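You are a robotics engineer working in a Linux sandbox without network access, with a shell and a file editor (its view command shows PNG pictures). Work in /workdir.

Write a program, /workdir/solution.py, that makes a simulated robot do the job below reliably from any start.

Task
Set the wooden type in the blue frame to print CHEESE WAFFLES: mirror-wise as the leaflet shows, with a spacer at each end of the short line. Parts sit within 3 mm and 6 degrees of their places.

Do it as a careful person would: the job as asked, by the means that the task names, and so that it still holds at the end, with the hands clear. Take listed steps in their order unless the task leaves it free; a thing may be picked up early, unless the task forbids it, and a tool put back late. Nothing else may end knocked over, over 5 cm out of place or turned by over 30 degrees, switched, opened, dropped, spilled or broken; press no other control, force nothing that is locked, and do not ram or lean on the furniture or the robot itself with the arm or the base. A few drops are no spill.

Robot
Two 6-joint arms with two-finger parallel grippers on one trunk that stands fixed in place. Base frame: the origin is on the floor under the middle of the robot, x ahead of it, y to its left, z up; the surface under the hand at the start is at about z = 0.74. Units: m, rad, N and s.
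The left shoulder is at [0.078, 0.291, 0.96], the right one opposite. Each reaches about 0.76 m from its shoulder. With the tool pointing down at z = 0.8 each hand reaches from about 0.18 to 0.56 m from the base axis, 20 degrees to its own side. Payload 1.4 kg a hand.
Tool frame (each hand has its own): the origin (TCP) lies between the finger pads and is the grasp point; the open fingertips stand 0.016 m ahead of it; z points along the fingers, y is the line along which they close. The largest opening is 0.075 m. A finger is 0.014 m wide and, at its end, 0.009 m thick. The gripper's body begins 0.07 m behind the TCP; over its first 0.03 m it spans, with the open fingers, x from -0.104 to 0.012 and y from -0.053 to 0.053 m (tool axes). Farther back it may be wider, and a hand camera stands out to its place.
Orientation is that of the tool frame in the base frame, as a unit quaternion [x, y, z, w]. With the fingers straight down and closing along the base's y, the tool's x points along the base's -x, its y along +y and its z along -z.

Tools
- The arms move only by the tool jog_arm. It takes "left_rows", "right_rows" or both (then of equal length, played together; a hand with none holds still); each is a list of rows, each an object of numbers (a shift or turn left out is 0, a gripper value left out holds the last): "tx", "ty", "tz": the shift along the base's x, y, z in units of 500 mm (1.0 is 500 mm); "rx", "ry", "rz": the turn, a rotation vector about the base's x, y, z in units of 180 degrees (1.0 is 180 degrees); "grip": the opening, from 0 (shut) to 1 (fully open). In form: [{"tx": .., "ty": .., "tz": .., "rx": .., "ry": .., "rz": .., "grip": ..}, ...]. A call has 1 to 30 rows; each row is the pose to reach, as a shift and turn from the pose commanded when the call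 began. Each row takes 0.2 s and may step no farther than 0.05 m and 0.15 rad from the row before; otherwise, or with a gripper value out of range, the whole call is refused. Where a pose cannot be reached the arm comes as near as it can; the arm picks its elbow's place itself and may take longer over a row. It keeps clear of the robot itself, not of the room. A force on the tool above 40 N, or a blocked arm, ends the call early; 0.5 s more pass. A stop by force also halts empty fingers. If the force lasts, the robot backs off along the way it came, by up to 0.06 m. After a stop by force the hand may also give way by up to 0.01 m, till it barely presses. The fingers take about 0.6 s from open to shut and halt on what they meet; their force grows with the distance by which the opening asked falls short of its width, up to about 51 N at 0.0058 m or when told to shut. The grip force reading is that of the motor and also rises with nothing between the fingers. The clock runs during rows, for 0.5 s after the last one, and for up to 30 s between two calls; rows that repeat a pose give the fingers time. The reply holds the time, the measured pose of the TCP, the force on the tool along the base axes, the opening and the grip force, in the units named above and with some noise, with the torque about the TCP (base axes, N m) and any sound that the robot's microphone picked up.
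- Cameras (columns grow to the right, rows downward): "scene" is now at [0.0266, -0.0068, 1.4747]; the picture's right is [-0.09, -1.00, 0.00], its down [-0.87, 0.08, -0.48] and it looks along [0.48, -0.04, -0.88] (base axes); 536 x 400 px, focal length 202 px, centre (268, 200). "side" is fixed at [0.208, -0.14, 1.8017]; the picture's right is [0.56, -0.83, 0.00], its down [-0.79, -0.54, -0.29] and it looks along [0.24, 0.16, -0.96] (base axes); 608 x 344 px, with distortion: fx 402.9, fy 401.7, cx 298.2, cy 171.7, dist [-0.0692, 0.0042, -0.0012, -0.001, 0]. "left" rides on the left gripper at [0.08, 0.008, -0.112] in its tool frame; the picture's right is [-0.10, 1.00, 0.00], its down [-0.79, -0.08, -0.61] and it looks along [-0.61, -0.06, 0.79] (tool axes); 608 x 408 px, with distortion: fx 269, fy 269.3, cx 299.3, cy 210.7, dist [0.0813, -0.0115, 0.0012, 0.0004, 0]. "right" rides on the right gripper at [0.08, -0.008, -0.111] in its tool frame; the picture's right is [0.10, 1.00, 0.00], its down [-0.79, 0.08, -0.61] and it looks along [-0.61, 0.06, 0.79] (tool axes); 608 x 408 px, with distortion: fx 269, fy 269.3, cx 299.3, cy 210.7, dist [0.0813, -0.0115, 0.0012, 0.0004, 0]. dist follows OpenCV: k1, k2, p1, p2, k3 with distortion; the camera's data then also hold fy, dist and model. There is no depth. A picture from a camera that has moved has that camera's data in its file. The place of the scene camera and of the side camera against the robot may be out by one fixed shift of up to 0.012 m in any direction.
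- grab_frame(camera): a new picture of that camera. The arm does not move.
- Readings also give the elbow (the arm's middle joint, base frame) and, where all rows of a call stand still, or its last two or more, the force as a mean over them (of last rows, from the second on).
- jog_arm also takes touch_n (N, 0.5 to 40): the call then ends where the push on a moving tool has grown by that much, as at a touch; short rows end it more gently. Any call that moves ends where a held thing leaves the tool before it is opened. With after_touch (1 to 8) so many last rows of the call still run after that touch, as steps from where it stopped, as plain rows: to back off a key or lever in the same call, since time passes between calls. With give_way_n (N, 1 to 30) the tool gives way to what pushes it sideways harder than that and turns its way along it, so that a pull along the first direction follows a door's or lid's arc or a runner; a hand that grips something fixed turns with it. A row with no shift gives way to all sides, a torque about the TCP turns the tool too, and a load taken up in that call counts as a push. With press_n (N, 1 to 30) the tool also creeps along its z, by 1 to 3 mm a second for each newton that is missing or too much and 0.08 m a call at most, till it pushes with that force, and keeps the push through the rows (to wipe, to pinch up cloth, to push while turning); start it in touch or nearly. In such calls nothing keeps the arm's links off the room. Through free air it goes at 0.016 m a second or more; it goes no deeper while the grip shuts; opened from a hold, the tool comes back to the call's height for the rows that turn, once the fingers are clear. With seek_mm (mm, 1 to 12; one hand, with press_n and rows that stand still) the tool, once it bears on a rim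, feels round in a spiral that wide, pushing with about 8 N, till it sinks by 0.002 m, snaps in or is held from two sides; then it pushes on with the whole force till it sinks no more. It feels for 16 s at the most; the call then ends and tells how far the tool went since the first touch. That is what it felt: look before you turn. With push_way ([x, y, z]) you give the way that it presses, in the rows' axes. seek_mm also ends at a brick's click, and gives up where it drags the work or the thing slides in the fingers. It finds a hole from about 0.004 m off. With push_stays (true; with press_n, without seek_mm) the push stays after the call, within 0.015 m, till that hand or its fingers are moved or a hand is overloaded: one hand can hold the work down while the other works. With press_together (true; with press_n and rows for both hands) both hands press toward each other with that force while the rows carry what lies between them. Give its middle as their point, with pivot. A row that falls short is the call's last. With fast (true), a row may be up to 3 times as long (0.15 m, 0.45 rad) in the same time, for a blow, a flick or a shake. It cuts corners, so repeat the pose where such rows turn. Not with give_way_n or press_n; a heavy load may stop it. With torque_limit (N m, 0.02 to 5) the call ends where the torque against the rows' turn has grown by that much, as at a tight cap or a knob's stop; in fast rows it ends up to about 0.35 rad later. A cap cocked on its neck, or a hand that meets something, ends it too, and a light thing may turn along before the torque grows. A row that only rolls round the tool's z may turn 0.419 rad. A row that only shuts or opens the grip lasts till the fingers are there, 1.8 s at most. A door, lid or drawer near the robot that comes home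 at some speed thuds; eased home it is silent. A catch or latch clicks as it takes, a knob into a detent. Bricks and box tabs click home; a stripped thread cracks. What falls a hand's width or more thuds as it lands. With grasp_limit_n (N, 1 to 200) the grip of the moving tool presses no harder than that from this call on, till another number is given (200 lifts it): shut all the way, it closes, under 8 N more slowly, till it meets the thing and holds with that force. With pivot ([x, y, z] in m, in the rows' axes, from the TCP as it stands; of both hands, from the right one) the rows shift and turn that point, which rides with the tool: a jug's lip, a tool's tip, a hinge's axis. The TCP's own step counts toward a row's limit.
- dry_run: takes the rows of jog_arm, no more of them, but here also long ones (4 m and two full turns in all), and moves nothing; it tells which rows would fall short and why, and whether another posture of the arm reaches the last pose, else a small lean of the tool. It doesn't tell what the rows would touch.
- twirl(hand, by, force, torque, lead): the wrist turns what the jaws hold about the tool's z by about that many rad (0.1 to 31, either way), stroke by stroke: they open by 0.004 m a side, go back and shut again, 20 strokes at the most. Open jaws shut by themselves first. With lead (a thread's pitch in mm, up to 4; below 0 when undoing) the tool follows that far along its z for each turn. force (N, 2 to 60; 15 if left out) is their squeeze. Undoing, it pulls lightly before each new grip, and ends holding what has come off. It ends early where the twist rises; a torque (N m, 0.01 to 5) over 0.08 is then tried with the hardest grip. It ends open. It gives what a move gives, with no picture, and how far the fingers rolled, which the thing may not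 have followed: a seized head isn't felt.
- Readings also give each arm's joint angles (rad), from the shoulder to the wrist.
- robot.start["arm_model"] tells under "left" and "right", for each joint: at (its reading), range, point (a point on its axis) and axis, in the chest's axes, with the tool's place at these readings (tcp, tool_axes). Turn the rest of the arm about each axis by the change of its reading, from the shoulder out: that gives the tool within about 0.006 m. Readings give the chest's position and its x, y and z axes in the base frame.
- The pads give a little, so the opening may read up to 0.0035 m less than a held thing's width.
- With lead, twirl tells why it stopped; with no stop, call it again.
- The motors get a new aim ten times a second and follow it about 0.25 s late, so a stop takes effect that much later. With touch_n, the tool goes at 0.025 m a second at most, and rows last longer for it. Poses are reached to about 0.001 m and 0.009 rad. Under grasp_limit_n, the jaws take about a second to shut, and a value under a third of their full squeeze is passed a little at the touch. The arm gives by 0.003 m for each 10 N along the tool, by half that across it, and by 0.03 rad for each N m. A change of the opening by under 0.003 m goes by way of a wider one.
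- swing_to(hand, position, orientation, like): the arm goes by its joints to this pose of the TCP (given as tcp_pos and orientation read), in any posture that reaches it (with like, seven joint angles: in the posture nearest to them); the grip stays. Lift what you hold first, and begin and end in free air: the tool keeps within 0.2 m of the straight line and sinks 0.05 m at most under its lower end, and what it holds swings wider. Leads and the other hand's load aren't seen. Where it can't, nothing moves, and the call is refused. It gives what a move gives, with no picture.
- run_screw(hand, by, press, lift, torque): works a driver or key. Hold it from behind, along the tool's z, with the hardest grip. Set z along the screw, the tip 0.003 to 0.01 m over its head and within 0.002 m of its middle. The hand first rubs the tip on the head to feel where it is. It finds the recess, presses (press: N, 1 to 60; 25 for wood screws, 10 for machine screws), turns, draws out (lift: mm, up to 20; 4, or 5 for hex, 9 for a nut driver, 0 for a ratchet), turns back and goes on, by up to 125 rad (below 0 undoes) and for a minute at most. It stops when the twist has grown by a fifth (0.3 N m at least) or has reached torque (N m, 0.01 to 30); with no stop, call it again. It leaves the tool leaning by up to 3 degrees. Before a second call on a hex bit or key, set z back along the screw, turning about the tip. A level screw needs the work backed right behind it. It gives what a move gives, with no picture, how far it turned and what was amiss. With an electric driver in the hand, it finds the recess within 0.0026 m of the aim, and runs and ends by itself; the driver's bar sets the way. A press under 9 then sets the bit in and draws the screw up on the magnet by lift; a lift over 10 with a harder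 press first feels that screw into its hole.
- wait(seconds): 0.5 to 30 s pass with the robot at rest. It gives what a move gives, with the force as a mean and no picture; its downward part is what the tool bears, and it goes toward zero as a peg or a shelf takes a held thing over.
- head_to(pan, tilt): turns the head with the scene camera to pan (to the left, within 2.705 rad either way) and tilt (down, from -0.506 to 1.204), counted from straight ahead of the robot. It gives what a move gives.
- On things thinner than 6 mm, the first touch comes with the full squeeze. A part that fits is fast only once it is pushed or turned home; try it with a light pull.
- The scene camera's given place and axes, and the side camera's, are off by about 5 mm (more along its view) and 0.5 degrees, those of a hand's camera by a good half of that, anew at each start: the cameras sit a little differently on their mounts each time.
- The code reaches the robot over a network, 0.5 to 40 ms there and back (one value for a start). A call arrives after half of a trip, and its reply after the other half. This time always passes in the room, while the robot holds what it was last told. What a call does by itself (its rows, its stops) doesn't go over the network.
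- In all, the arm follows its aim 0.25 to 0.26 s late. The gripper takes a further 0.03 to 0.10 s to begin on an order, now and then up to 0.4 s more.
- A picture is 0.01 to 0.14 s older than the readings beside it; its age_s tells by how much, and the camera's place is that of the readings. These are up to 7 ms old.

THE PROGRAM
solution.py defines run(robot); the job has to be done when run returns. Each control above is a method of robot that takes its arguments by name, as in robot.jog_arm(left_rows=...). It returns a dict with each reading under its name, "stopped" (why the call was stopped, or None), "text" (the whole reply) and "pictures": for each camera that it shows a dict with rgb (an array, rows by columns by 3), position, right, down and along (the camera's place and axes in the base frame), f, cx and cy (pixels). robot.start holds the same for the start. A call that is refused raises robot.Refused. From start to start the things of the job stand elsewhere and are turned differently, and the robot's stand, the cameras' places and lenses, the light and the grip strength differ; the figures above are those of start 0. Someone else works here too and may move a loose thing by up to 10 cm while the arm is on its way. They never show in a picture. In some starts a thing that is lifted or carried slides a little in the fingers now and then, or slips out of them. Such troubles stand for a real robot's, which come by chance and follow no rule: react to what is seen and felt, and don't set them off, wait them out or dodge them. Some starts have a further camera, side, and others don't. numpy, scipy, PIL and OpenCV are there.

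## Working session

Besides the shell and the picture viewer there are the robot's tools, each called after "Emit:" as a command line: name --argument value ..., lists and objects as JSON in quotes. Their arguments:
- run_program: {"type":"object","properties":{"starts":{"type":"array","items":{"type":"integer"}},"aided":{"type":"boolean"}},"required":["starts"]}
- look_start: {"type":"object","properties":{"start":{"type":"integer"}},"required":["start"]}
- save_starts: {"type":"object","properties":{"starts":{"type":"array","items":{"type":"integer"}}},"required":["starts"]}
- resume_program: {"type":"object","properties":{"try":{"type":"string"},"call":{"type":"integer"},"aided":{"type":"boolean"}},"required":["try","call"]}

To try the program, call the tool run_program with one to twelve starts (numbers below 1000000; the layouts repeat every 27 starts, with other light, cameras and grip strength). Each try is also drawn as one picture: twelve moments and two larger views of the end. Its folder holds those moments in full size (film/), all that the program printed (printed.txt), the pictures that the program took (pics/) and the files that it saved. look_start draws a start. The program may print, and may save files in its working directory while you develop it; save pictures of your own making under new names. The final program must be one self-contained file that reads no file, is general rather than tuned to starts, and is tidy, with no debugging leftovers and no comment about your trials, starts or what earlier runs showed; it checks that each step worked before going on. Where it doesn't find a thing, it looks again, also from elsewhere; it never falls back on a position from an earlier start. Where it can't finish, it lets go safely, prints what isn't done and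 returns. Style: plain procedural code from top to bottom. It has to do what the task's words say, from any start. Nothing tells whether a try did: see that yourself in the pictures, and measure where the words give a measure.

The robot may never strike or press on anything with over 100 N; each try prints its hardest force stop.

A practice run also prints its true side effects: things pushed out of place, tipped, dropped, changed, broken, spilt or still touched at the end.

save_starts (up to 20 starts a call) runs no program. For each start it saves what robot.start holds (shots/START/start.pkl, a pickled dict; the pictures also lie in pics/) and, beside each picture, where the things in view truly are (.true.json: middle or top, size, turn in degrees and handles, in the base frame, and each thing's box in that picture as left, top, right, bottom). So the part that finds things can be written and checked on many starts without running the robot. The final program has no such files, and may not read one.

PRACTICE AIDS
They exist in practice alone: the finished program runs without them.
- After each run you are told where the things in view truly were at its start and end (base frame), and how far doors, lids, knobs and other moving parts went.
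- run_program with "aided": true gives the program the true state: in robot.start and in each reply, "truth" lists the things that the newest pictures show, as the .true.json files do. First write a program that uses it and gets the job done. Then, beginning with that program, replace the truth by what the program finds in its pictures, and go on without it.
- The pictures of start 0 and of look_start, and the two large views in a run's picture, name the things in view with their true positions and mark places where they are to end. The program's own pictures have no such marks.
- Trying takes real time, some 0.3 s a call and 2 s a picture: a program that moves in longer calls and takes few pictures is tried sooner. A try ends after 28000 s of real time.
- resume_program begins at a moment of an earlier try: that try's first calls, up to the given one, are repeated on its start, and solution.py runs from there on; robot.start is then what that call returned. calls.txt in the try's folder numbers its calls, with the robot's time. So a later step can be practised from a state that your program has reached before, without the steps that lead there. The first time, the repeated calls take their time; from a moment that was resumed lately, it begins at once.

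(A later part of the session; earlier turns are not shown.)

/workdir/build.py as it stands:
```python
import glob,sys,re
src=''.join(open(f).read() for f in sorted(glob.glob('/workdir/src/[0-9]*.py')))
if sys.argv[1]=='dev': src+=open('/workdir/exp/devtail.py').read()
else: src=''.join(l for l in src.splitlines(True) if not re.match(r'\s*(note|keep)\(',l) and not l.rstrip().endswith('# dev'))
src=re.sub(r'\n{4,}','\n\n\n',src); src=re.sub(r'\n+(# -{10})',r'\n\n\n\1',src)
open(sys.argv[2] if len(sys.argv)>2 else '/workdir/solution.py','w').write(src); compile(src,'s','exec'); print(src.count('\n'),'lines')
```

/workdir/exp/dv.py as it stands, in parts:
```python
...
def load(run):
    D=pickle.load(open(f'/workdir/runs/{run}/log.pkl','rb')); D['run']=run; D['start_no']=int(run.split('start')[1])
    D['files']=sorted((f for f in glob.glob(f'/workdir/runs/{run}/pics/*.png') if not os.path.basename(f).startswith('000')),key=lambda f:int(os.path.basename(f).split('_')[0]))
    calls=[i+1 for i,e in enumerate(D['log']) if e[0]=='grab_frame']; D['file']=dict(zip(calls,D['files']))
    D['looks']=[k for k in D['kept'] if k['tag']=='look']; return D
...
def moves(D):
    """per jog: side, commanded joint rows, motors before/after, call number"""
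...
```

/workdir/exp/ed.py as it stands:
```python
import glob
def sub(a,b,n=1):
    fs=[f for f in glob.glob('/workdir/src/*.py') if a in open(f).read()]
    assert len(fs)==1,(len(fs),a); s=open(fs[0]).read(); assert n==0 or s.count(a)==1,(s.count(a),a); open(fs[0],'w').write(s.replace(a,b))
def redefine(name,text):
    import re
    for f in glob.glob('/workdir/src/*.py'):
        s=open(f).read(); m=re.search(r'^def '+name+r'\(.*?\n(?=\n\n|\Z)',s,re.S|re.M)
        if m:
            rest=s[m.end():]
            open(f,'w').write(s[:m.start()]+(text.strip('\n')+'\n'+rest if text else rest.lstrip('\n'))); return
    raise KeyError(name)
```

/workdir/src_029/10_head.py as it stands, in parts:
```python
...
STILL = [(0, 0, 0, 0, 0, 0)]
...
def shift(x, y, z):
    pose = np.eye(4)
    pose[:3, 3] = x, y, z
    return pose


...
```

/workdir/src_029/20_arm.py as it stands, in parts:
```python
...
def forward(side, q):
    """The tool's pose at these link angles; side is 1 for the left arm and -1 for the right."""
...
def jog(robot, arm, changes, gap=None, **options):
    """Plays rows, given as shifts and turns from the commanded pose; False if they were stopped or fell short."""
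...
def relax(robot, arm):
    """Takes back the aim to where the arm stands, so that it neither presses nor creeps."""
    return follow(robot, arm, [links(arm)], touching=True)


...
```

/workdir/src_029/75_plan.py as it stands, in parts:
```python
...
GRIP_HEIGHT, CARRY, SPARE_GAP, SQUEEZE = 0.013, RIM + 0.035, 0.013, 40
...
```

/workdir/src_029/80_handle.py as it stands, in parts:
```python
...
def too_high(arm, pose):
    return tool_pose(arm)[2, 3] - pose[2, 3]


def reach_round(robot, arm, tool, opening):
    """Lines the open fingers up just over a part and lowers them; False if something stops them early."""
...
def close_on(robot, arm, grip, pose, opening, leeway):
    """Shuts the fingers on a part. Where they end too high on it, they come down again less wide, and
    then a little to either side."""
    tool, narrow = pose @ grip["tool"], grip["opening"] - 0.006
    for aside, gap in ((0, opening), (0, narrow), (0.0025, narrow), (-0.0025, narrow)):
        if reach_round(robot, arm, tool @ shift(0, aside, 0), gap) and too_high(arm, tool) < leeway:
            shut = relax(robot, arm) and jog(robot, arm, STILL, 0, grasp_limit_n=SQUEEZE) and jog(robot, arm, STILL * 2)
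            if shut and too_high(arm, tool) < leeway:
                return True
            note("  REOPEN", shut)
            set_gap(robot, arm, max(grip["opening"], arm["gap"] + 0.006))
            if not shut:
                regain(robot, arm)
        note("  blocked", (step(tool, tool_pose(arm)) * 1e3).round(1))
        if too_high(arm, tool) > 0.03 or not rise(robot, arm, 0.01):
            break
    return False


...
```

```bash
cd /workdir; show(){ awk -v a=$2 -v b=$3 '{c=substr($1,2)+0} c>=a && c<=b' runs/$1/notes.txt | grep -v -E "settle|  frame|in place" | cut -c1-140; }; show 029_start550 328 425; echo; show 029_start555 550 600; echo; show 029_start556 68 100; echo; show 029_start561 255 280;  show 029_start561 500 520
```

```text
[328 582s]    edge 2.8 -0.5 -7.4
[329 584s]    edge 1.6 -0.2 -8.7
[333 590s] PLAN W left False 7.7476 [-49.  12.] 2.4563 [0.6959 0.0306]
[335 595s]   pinpoint 0.92 [  3.  -4.  -2. -14.]
[343 610s]   REOPEN True
[344 612s]   blocked [ -5.4   2.  -11.2   7.1  24.3  -2. ]
[356 626s]   REOPEN True
[357 628s]   blocked [-10.    4.7  -8.9  26.5  64.8   2. ]
[369 642s]   REOPEN True
[370 644s]   blocked [-8.2  0.2 -8.9 12.1 32.9 -1.8]
[382 658s]   REOPEN True
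[383 659s]   blocked [-3.4  3.2 -8.  11.1 24.1 -0.9]
[384 660s]   gripped 47.4 [ -4.3   3.5 -19.3  13.3  29.5  -0.9]
[384 660s] BADGRIP
[389 666s] PLAN W left False 9.5864 [-49.  12.] 3.2732 [0.6987 0.0281]
[391 669s] not seen W [0.6987 0.0281 0.74  ]
[391 669s] PLAN W left False 14.0556 [-53.   0.] 4.1985 [0.7278 0.0507]
[393 675s]   pinpoint 0.93 [  3.  -3.  -5. -22.]
[393 675s] PLAN W left False 17.9114 [-53.   0.] 6.491 [0.7298 0.0475]
[395 678s]   pinpoint 0.92 [ -4.  -1.  -1. -17.]
[401 690s]   gripped 26.7 [ 0.8  0.5  2.8  2.1 -2.1 -0. ]
[405 699s]   put [ 0.5 -1.3  0.7 -9.8  8.3 -4. ] [0.391 0.091 0.745]
[408 704s] PLAN W right True 0.2077 [-16.   0.] 0.196 [0.3907 0.0926]
[411 712s]   pinpoint 0.92 [ 3.  1.  1. 35.]
[416 720s]   gripped 26.9 [ 0.3 -0.7 -1.5 -1.9 -0.8 -0.5]
[420 726s]   held 0.77 [-4.7 -0.3 -1.4 11.4 35.5 83.8]
[421 729s]    edge -7.2 -8.3 12.9
[422 732s]    edge -4.6 -1.7 -8.8
[423 734s]    edge -4.2 0.3 -4.8
[424 738s]    edge -4.9 0.9 -10.9
[425 739s]    edge -6.1 -1.3 -10.5

[550 1011s]    edge -1.5 -0.3 -9.8
[554 1016s] PLAN S right False 2.9818 [-39.   0.] 0.576 [ 0.661  -0.1079]
[556 1021s]   pinpoint 0.93 [-2.  3. -3. 10.]
[562 1034s]   REOPEN True
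[563 1036s]   blocked [ -4.2  -0.6 -10.9  -2.3  19.8  -0.2]
[569 1044s]   REOPEN True
[570 1044s]   blocked [-4.5 -1.2 -7.8  1.4 14.1  4.1]
[573 1049s]   blocked [-11.2  -3.3 -11.   -6.3  58.5  -2.2]
[579 1056s]   REOPEN True
[580 1057s]   blocked [ -7.7   0.5 -11.1  -3.2  23.4   2.8]
[581 1058s]   gripped 34.7 [-16.   -1.7 -38.1 -11.8  56.    2.9]
[581 1058s] BADGRIP
[586 1064s] PLAN S right False 3.5793 [-32. -16.] 1.612 [ 0.6591 -0.1059]
[588 1068s]   pinpoint 0.91 [  6.  -4.  -1. -18.]
[594 1077s]   gripped 21.0 [ -3.2  -3.3  -5.9 -11.1  14.7  -6.2]
[598 1086s]   put [  4.1  -1.    1.8  -0.3 -15.   -1.9] [ 0.4971 -0.2643  0.74  ]

[72 128s] map E0.92 L0.95 S0.94 S0.96 E0.93 F0.94 P0.94 _0.95 H0.92 F0.96 C0.91 E0.94 U0.89 E0.93 W0.95 _0.88 O0.93 A0.96
[72 128s] PLAN _ left False 1.6097 [-11.   0.] 0.14 [0.5007 0.1457]
[74 139s]   pinpoint 0.21 [ 11.  -1.  -3. -40.]
[74 139s] not seen _ [0.5007 0.1457 0.74  ]
[74 139s] PLAN _ left False 1.8143 [-32.   0.] 0.385 [0.5534 0.1535]
[76 149s]   pinpoint 0.38 [  4. -12.  -3. 160.]
[76 149s] not seen _ [0.5534 0.1535 0.74  ]
[82 158s] map F0.91 _0.87 W0.95
[82 158s] PLAN _ left False 2.1041 [-45.   0.] 0.546 [0.5846 0.1557]
[84 165s]   pinpoint 0.84 [ 0.  2. -3. -0.]
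[86 168s]   pinpoint 0.87 [ 1. -1. -3. -0.]
[87 174s]   feel 0.0 2.414
[93 182s]   gripped 26.8 [-0.9 -0.9 -2.1 -3.   4.1 -0.7]
[97 191s]   put [ 0.1  2.1  0.3  6.9 11.5  3.5] [0.3423 0.0937 0.745 ]
[100 195s] PLAN _ right True 0.5029 [17.  0.] 0.3 [0.3425 0.0914]

[256 455s]   gripped 26.7 [-0.9  0.1 -1.  -0.6  3.1 -1.3]
[260 460s]   held 0.9 [ -0.2  -0.3  -2.9 -12.2 -60.4  21. ]
[261 463s]    edge -5.1 -4.9 7.7
[262 465s]    edge -3.6 -1.1 -8.3
[263 467s]    edge -3.8 -1.3 -7.1
[264 471s]    edge -3.6 1.5 -10.3
[265 473s]    edge -3.3 -0.3 -10.9
[266 475s]    edge 2.9 -0.2 -8.4
[267 477s]    edge 0.5 -1.9 -8.8
[268 480s]    edge -1.0 -1.2 19.6
[268 480s]   NOT IN
[271 482s]   held 0.89 [ -0.3  -0.4  -2.9 -15.7 -58.6  23.1]
[272 486s]    edge -3.5 -6.6 6.9
[273 488s]    edge -3.9 -3.0 -7.2
[274 490s]    edge -3.4 -1.1 -5.8
[275 494s]    edge -3.3 1.3 -9.8
[276 496s]    edge -2.5 -0.8 -11.2
[277 498s]    edge 3.3 -0.2 -8.8
[278 500s]    edge 0.4 -1.5 -9.5
[500 891s]   pinpoint 0.95 [ 1. -0. -6. 27.]
[506 901s]   gripped 26.8 [ 0.8 -0.2  0.1  1.5 -8.4  1.7]
[510 907s]   held 0.96 [-2.9 -0.4 -0.9 -8.2 36.1 10. ]
[511 911s]    edge 0.6 -4.8 7.0
[512 914s]    edge -1.4 -0.4 -5.5
[513 916s]    edge -2.1 4.6 -1.2
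[514 920s]    edge -2.0 4.1 -3.0
[515 922s]    edge -2.4 0.4 23.0
[515 922s]   NOT IN
[518 925s]   held 0.97 [ -3.6  -0.5  -2.  -10.2 -11.9  32.4]
[519 929s]    edge 1.8 -6.9 5.1
[520 932s]    edge 0.2 -5.3 -8.6
```

```bash
cd /workdir; show(){ awk -v a=$2 -v b=$3 '{c=substr($1,2)+0} c>=a && c<=b' runs/$1/notes.txt | cut -c1-140; }; show 029_start550 335 360;  show 029_start555 556 573; cd exp; cat z33.py | head -20; python3 z33.py 029_start550 335:346;  python3 z33.py 029_start555 556:564
```

```text
[335 595s]   pinpoint 0.92 [  3.  -4.  -2. -14.]
[337 602s]    settle [ 0.   2.   0.6 -0.3  6.3  0.8]
[338 603s]    settle [-0.1  1.3 -2.4 -1.3  4.  -0.2]
[339 604s]    settle [-2.   2.1 -4.7  2.8 14.  -0.3]
[340 606s]    settle [-1.   0.3 -1.3 -0.1  6.1 -1.9]
[343 610s]   REOPEN True
[344 612s]   blocked [ -5.4   2.  -11.2   7.1  24.3  -2. ]
[346 614s]    settle [  3.7  -0.9   6.7  -4.  -10.6   1.1]
[347 615s]    settle [ 1.3  0.1  0.2 -1.  -3.   1.1]
[348 617s]    settle [-2.5  1.6 -7.3  6.4 15.8  1.2]
[349 618s]    settle [-3.3  1.9 -7.5  7.5 18.6  1.2]
[350 619s]    settle [-3.1  2.5 -6.9  7.3 18.   2.2]
[351 620s]    settle [-3.3  1.9 -6.9  7.3 18.   1.2]
[352 621s]    settle [-5.4  2.7 -5.8 12.9 32.1  1.2]
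[356 626s]   REOPEN True
[357 628s]   blocked [-10.    4.7  -8.9  26.5  64.8   2. ]
[359 630s]    settle [-1.7 -0.9 -4.5  2.4  6.2  0.7]
[360 631s]    settle [ 0.   1.4 -0.7 -1.2  3.7  2.1]
[556 1021s]   pinpoint 0.93 [-2.  3. -3. 10.]
[558 1028s]    settle [  1.7   2.5   1.6   5.1 -10.4   6.6]
[559 1030s]    settle [ 1.2  0.9 -1.4  2.8  0.1 -0.3]
[562 1034s]   REOPEN True
[563 1036s]   blocked [ -4.2  -0.6 -10.9  -2.3  19.8  -0.2]
[565 1038s]    settle [-0.7 -0.6 -1.5 -3.3 -3.2  2.4]
[566 1040s]    settle [ 0.9  1.6  1.6  7.8 -9.8  6. ]
[569 1044s]   REOPEN True
[570 1044s]   blocked [-4.5 -1.2 -7.8  1.4 14.1  4.1]
[572 1047s]    settle [-2.4 -2.  -0.2 -1.5  4.2  6.3]
[573 1049s]   blocked [-11.2  -3.3 -11.   -6.3  58.5  -2.2]
from dv import *
np.set_printoptions(precision=0,suppress=True,linewidth=220,legacy='1.25')
D=load(sys.argv[1]); M={m['call']:m for m in moves(D)}; job=[k for k in D['kept'] if k['tag']=='map'][0]['job']
for a in sys.argv[2:]:
    c0,c1=map(int,a.split(':'))
    for c in range(c0,c1+1):
        n,k,r=D['log'][c-1]
        if n!='jog_arm': print(c,n); continue
        s='left' if 'left_rows' in k else 'right'; sd=1 if s=='left' else -1; q=motor_angles(r,s,sd); T=forward(sd,q)
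        at=apply(T,HAND_BALLS[:,:3]); x,y,z=at.T
        pl=np.maximum.reduce([x - np.interp(np.abs(y), (0.15, 0.25), (0.18, 0.155)), np.abs(y) - 0.42, z - 0.91])-0.012*(HAND_BALLS[:,3]>.04)-HAND_BALLS[:,3]
        m=M.get(c)
        print(c,s[0],len(k[s+'_rows']),'q',np.degrees(q),'aim-q',None if m is None else (m['cmd'][-1]-q)*1e3,T[:3,3]*1e3,'gap',round(r[s+'_finger_gap']*1e3),'F',np.array(r[s+'_force']),'plate',pl.argmin(),round(pl.min()*1e3),at[pl.argmin()]*1e3,(r['stopped'] or '')[:20])
335 grab_frame
336 l 21 q [-21.  70.  44.  14.  15.  26.] aim-q [  6.  28.   6. -12.  11. -14.] [689.  38. 826.] gap 57 F [-6.  1.  3.] plate 14 317 [ 551.  135. 1002.] 
337 l 6 q [-22.  80.  34.  14.  14.  26.] aim-q [ -8.  28. -18.  13. -11.  -1.] [699.  24. 787.] gap 57 F [-15.   8.   3.] plate 14 325 [559. 121. 963.] 
338 l 5 q [-21.  82.  33.  12.  14.  26.] aim-q [  9.  33. -16. -16.  18.  -1.] [701.  28. 774.] gap 57 F [-10.   4.   3.] plate 14 327 [561. 125. 949.] 
339 l 3 q [-21.  82.  33.  12.  14.  26.] aim-q [  9.  35. -15.   3.  18.  -1.] [703.  28. 776.] gap 57 F [-8.  2.  3.] plate 14 327 [561. 125. 950.] 
340 l 3 q [-21.  82.  33.  12.  14.  26.] aim-q [ 7. 31. -0. 10. 16. -1.] [701.  29. 772.] gap 57 F [-10.   3.   3.] plate 14 327 [561. 126. 947.] 
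341 l 2 q [-21.  82.  33.  12.  14.  26.] aim-q [ 1.  1. -2. -6.  1. -1.] [700.  27. 773.] gap 57 F [-10.   4.   1.] plate 14 327 [561. 124. 948.] 
342 l 1 q [-21.  82.  32.  13.  14.  26.] aim-q [ -1.   1.  27. -13.  -1.  -1.] [705.  26. 784.] gap 1 F [ 4. -2.  1.] plate 14 328 [562. 125. 955.] 
343 l 2 q [-21.  82.  32.  13.  14.  26.] aim-q [ -1.   1.  27. -13.  -1.  -1.] [705.  26. 784.] gap 1 F [ 4. -1.  1.] plate 14 328 [562. 125. 955.] 
344 l 1 q [-21.  82.  32.  13.  14.  26.] aim-q [ -1.   1.  26. -13.  -1.  -1.] [705.  26. 783.] gap 47 F [ 5. -3. -1.] plate 14 328 [562. 125. 955.] 
345 l 3 q [-21.  81.  32.  13.  14.  26.] aim-q [ -1. -32.  -2.  20.  -1.  -1.] [707.  24. 796.] gap 47 F [16. -6. -5.] plate 14 328 [562. 124. 965.] 
346 l 3 q [-21.  79.  36.  13.  14.  26.] aim-q [ -1. -23. -23.  29.  12.  -1.] [695.  27. 783.] gap 41 F [ 5. -3. -4.] plate 14 325 [559. 124. 960.] 
556 grab_frame
557 r 21 q [ 17.  65.  46.  31. -17. -18.] aim-q [ -7. -31.   5. -19. -15.  18.] [645. -85. 832.] gap 45 F [ 5.  2. -2.] plate 14 327 [ 555. -172. 1041.] 
558 r 6 q [ 17.  71.  43.  28. -16. -17.] aim-q [  8.  31. -15. -25.  11.  12.] [654. -77. 790.] gap 45 F [-8. -3.  2.] plate 14 332 [ 562. -164.  999.] 
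559 r 4 q [ 18.  72.  44.  24. -17. -17.] aim-q [  7.  43.  -5. -14. -16. -12.] [654. -75. 776.] gap 45 F [-2. -1.  3.] plate 14 331 [ 561. -163.  984.] 
560 r 2 q [ 18.  72.  43.  25. -17. -17.] aim-q [  1.   8.  17. -11.  -1.  -2.] [659. -73. 786.] gap 45 F [-9. -4.  0.] plate 14 331 [ 562. -163.  991.] 
561 r 1 q [ 18.  72.  43.  25. -17. -17.] aim-q [  1.   6.  22. -15.  -3.  -2.] [659. -73. 786.] gap 21 F [-1. -1.  1.] plate 14 332 [ 562. -163.  992.] 
562 r 2 q [ 18.  72.  43.  25. -17. -17.] aim-q [  1.   6.  22. -15.  -3.  -2.] [659. -73. 786.] gap 21 F [ 0. -2.  0.] plate 14 332 [ 562. -163.  992.] 
563 r 1 q [ 18.  72.  43.  25. -17. -17.] aim-q [  1.   6.  22. -15.  -3.  -2.] [659. -73. 786.] gap 36 F [-1. -1.  0.] plate 14 332 [ 562. -163.  992.] 
564 r 3 q [ 18.  71.  39.  28. -17. -17.] aim-q [  1. -31.  45. -26.   2.  -0.] [666. -71. 815.] gap 36 F [ 1.  0. -2.] plate 14 333 [ 564. -162. 1017.] 
```

```bash
cd /workdir/exp; cat > z42.py <<'EOF'
from dv import *
np.set_printoptions(precision=0,suppress=True,linewidth=220,legacy='1.25')
R=[]
for d in sorted(sum([glob.glob(f'../runs/{r}_*') for r in sys.argv[1:]],[])):
    D=load(os.path.basename(d)); M={m['call']:m for m in moves(D)}; nth={1:0,-1:0}
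    for c,(n,k,r) in enumerate(D['log'],1):
        if n=='jog_arm' and 'grasp_limit_n' in k and all(i in M for i in (c-2,c-1,c,c+1)):
            a,b,e=M[c-2],M[c-1],M[c+1]; s=a['side']; z=lambda q:forward(s,q)[2,3]*1e3
            R.append(dict(run=D['run'],c=c,side=s,nth=nth[s],q=a['q1'],before=a['cmd'][-1]-a['q1'],aim=b['cmd'][-1]-a['q1'],after=e['cmd'][-1]-e['q1'],dq=e['q1']-a['q1'],relax=z(b['q1'])-z(a['q1']),shut=z(e['q1'])-z(b['q1']),gap=e['gap'],reach=np.hypot(*(forward(s,a['q1'])[:2,3]-(0.06,0.3*s)))))
            nth[s]+=1
pickle.dump(R,open('z42.pkl','wb'))
up=np.array([r['relax']+r['shut'] for r in R]); el=np.degrees([r['q'][2] for r in R])
for lo,hi in ((0,40),(40,50),(50,60),(60,75),(75,100),(100,200)):
    S=(el>=lo)&(el<hi); print(lo,hi,S.sum(),np.percentile(up[S],(0,10,50,90,99,100)).round(1).tolist())
for r in R:
    if r['relax']+r['shut']>4: print(r['run'],r['c'],r['side'],r['nth'],'q',np.degrees(r['q'][1:4]),'before',r['before'][1:4]*1e3,'aim',r['aim'][1:4]*1e3,'after',r['after'][1:4]*1e3,'dq',r['dq'][1:4]*1e3,'up %.1f %.1f'%(r['relax'],r['shut']),'gap',round(r['gap']*1e3))
EOF
python3 z42.py 019 020 023 026 027 029
```

```text
0 40 6 [-3.1, -0.6, 2.6, 8.1, 11.1, 11.4]
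40 50 19 [-3.2, -1.9, 1.1, 10.2, 11.8, 12.2]
50 60 90 [-3.7, -0.6, 0.9, 3.1, 9.7, 15.0]
60 75 553 [-4.3, -0.7, 0.6, 1.8, 4.3, 8.3]
75 100 315 [-4.1, -0.1, 0.7, 1.6, 4.1, 7.1]
100 200 608 [-3.2, -0.2, 0.3, 1.0, 2.5, 2.9]
019_start224 176 -1 2 q [60. 63. 57.] before [-31.  -6.   1.] aim [ 0. -5.  1.] after [-1. 14. -8.] dq [  1. -19.   9.] up 0.7 3.4 gap 27
019_start226 282 -1 8 q [58. 64. 41.] before [-22. -51.  12.] aim [  2. -18.  -1.] after [  0.  12. -12.] dq [  2. -30.  11.] up -0.8 7.5 gap 27
020_start257 207 -1 5 q [62. 59. 45.] before [ 14.  49. -37.] aim [ -9.  15. -15.] after [ -6.  27. -19.] dq [ -3. -12.   4.] up 1.5 3.1 gap 27
020_start258 730 -1 23 q [44. 92. 40.] before [ 39. -16.   2.] aim [  7. -33.  13.] after [ 9. -3. -4.] dq [ -2. -30.  17.] up 6.2 0.9 gap 27
020_start258 759 -1 24 q [67. 55. 18.] before [ -4.  26. -32.] aim [ -4. -11.  -6.] after [ -1.  29. -18.] dq [ -3. -40.  12.] up 14.5 0.6 gap 0
020_start258 779 -1 25 q [68. 51. 21.] before [-42.  32. -22.] aim [-8.  2. -4.] after [ 1.  2. 13.] dq [ -9.   0. -17.] up -0.7 8.3 gap 27
020_start258 863 -1 29 q [49. 79. 36.] before [ 30.  27. -34.] aim [ -5.   4. -14.] after [  2.   8. -18.] dq [-7. -4.  4.] up 1.3 2.9 gap 27
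023_start264 106 -1 1 q [55. 71. 29.] before [ 25.  25. -20.] aim [ -5.  13. -12.] after [ -1.  25. -17.] dq [ -4. -12.   5.] up 4.9 0.5 gap 27
023_start264 229 -1 7 q [56. 70. 43.] before [ 25.  20. -25.] aim [-2. -7.  1.] after [  3.   8. -13.] dq [ -5. -15.  14.] up 1.3 4.6 gap 27
023_start264 404 -1 9 q [60. 59. 40.] before [-49.  48. -43.] aim [-11.  14. -13.] after [-10.  43. -27.] dq [ -1. -29.  14.] up 6.6 1.7 gap 27
023_start285 505 -1 15 q [66. 57. 18.] before [ 38. -39.  -9.] aim [  3. -14.  -0.] after [  7.   4. -15.] dq [ -4. -18.  15.] up -1.0 8.0 gap 27
026_start363 378 1 8 q [69. 52. 19.] before [-51.  24. -20.] aim [-16.  13. -12.] after [-15.  43. -33.] dq [ -1. -30.  21.] up 5.9 3.1 gap 20
029_start550 275 -1 7 q [59. 63. 43.] before [-33.  -1. -23.] aim [-2. -3. -5.] after [ -2.  30. -22.] dq [  0. -33.  17.] up 1.4 6.9 gap 27
029_start550 342 1 3 q [82. 33. 12.] before [31. -0. 10.] aim [-1. -0. -6.] after [  1.  27. -13.] dq [ -2. -27.   7.] up 0.5 10.9 gap 1
029_start550 355 1 4 q [82. 34. 10.] before [ 39. -30.  62.] aim [-1. -7.  2.] after [  6. -28.  52.] dq [ -7.  21. -50.] up 1.1 3.6 gap 0
029_start550 415 -1 9 q [59. 63. 43.] before [23.  4. -8.] aim [-8. -6. -1.] after [ -6.   8. -12.] dq [ -2. -14.  11.] up 0.0 4.4 gap 27
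029_start555 561 -1 17 q [72. 44. 24.] before [ 43.  -5. -14.] aim [ 3. -4. -6.] after [  6.  22. -15.] dq [ -3. -26.   9.] up 10.1 0.1 gap 21
029_start555 568 -1 18 q [73. 43. 26.] before [ 28.  29. -40.] aim [  1.   3. -16.] after [  8.  19. -14.] dq [ -7. -16.  -2.] up 10.4 -0.0 gap 21
029_start555 578 -1 19 q [73. 42. 25.] before [ 32.  31. -33.] aim [ -2.   8. -17.] after [  6.  29. -21.] dq [ -8. -21.   4.] up 12.9 -0.7 gap 21
029_start555 593 -1 20 q [71. 45. 23.] before [ -5.  28. -28.] aim [ -5.  13. -17.] after [  2.  23. -15.] dq [ -7. -10.  -2.] up -0.5 8.7 gap 21
029_start561 193 1 0 q [47. 86. 43.] before [ 28.   8. -10.] aim [-2. -7.  1.] after [ 0. 14. -8.] dq [ -2. -21.   9.] up 3.4 2.3 gap 27
029_start561 216 -1 5 q [50. 81. 31.] before [ 23.  36. -33.] aim [-3.  5. -6.] after [  1.  15. -16.] dq [ -4. -10.  10.] up 4.2 0.0 gap 27
029_start561 456 1 4 q [59. 63. 32.] before [-11.  56. -17.] aim [ -9.  20. -16.] after [ -9.  38. -19.] dq [  0. -18.   3.] up 5.8 -0.4 gap 21
```

```bash
cd /workdir; cat > /tmp/e3.py <<'EOF'
from ed import *
sub('''    for aside, gap in ((0, opening), (0, narrow), (0.0025, narrow), (-0.0025, narrow)):
        if reach_round(robot, arm, tool @ shift(0, aside, 0), gap) and too_high(arm, tool) < leeway:
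            shut = relax(robot, arm) and jog(robot, arm, STILL, 0, grasp_limit_n=SQUEEZE) and jog(robot, arm, STILL * 2)
''','''    for again, (aside, gap) in enumerate(((0, opening), (0, narrow), (0.0025, narrow), (-0.0025, narrow))):
        if reach_round(robot, arm, tool @ shift(0, aside, 0), gap) and too_high(arm, tool) < leeway:
            shut = ((again or relax(robot, arm)) and jog(robot, arm, STILL, 0, grasp_limit_n=SQUEEZE)
                    and jog(robot, arm, STILL * 2))
''')
sub('''    """Shuts the fingers on a part. Where they end too high on it, they come down again less wide, and
    then a little to either side."""''','''    """Shuts the fingers on a part. Where they end too high on it, they come down again less wide, and
    then a little to either side, with the arm no longer relaxed."""''')
EOF
PYTHONPATH=exp python3 /tmp/e3.py && python3 build.py dev
cat > exp/judge.py <<'EOF'
"""checks true end positions pasted in a file (one 'start N' + 'truly, at the end' pair per try)"""
EOF
ls runs/029_start540; cat runs/029_start540/printed.txt; tail -3 runs/029_start540/calls.txt
```

```text
1775 lines
calls.txt
film
film.png
log.pkl
notes.txt
pics
printed.txt
solution.py
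Both lines are set.
507 954.7 s jog_arm
508 954.7 s grab_frame
509 958.9 s jog_arm
```

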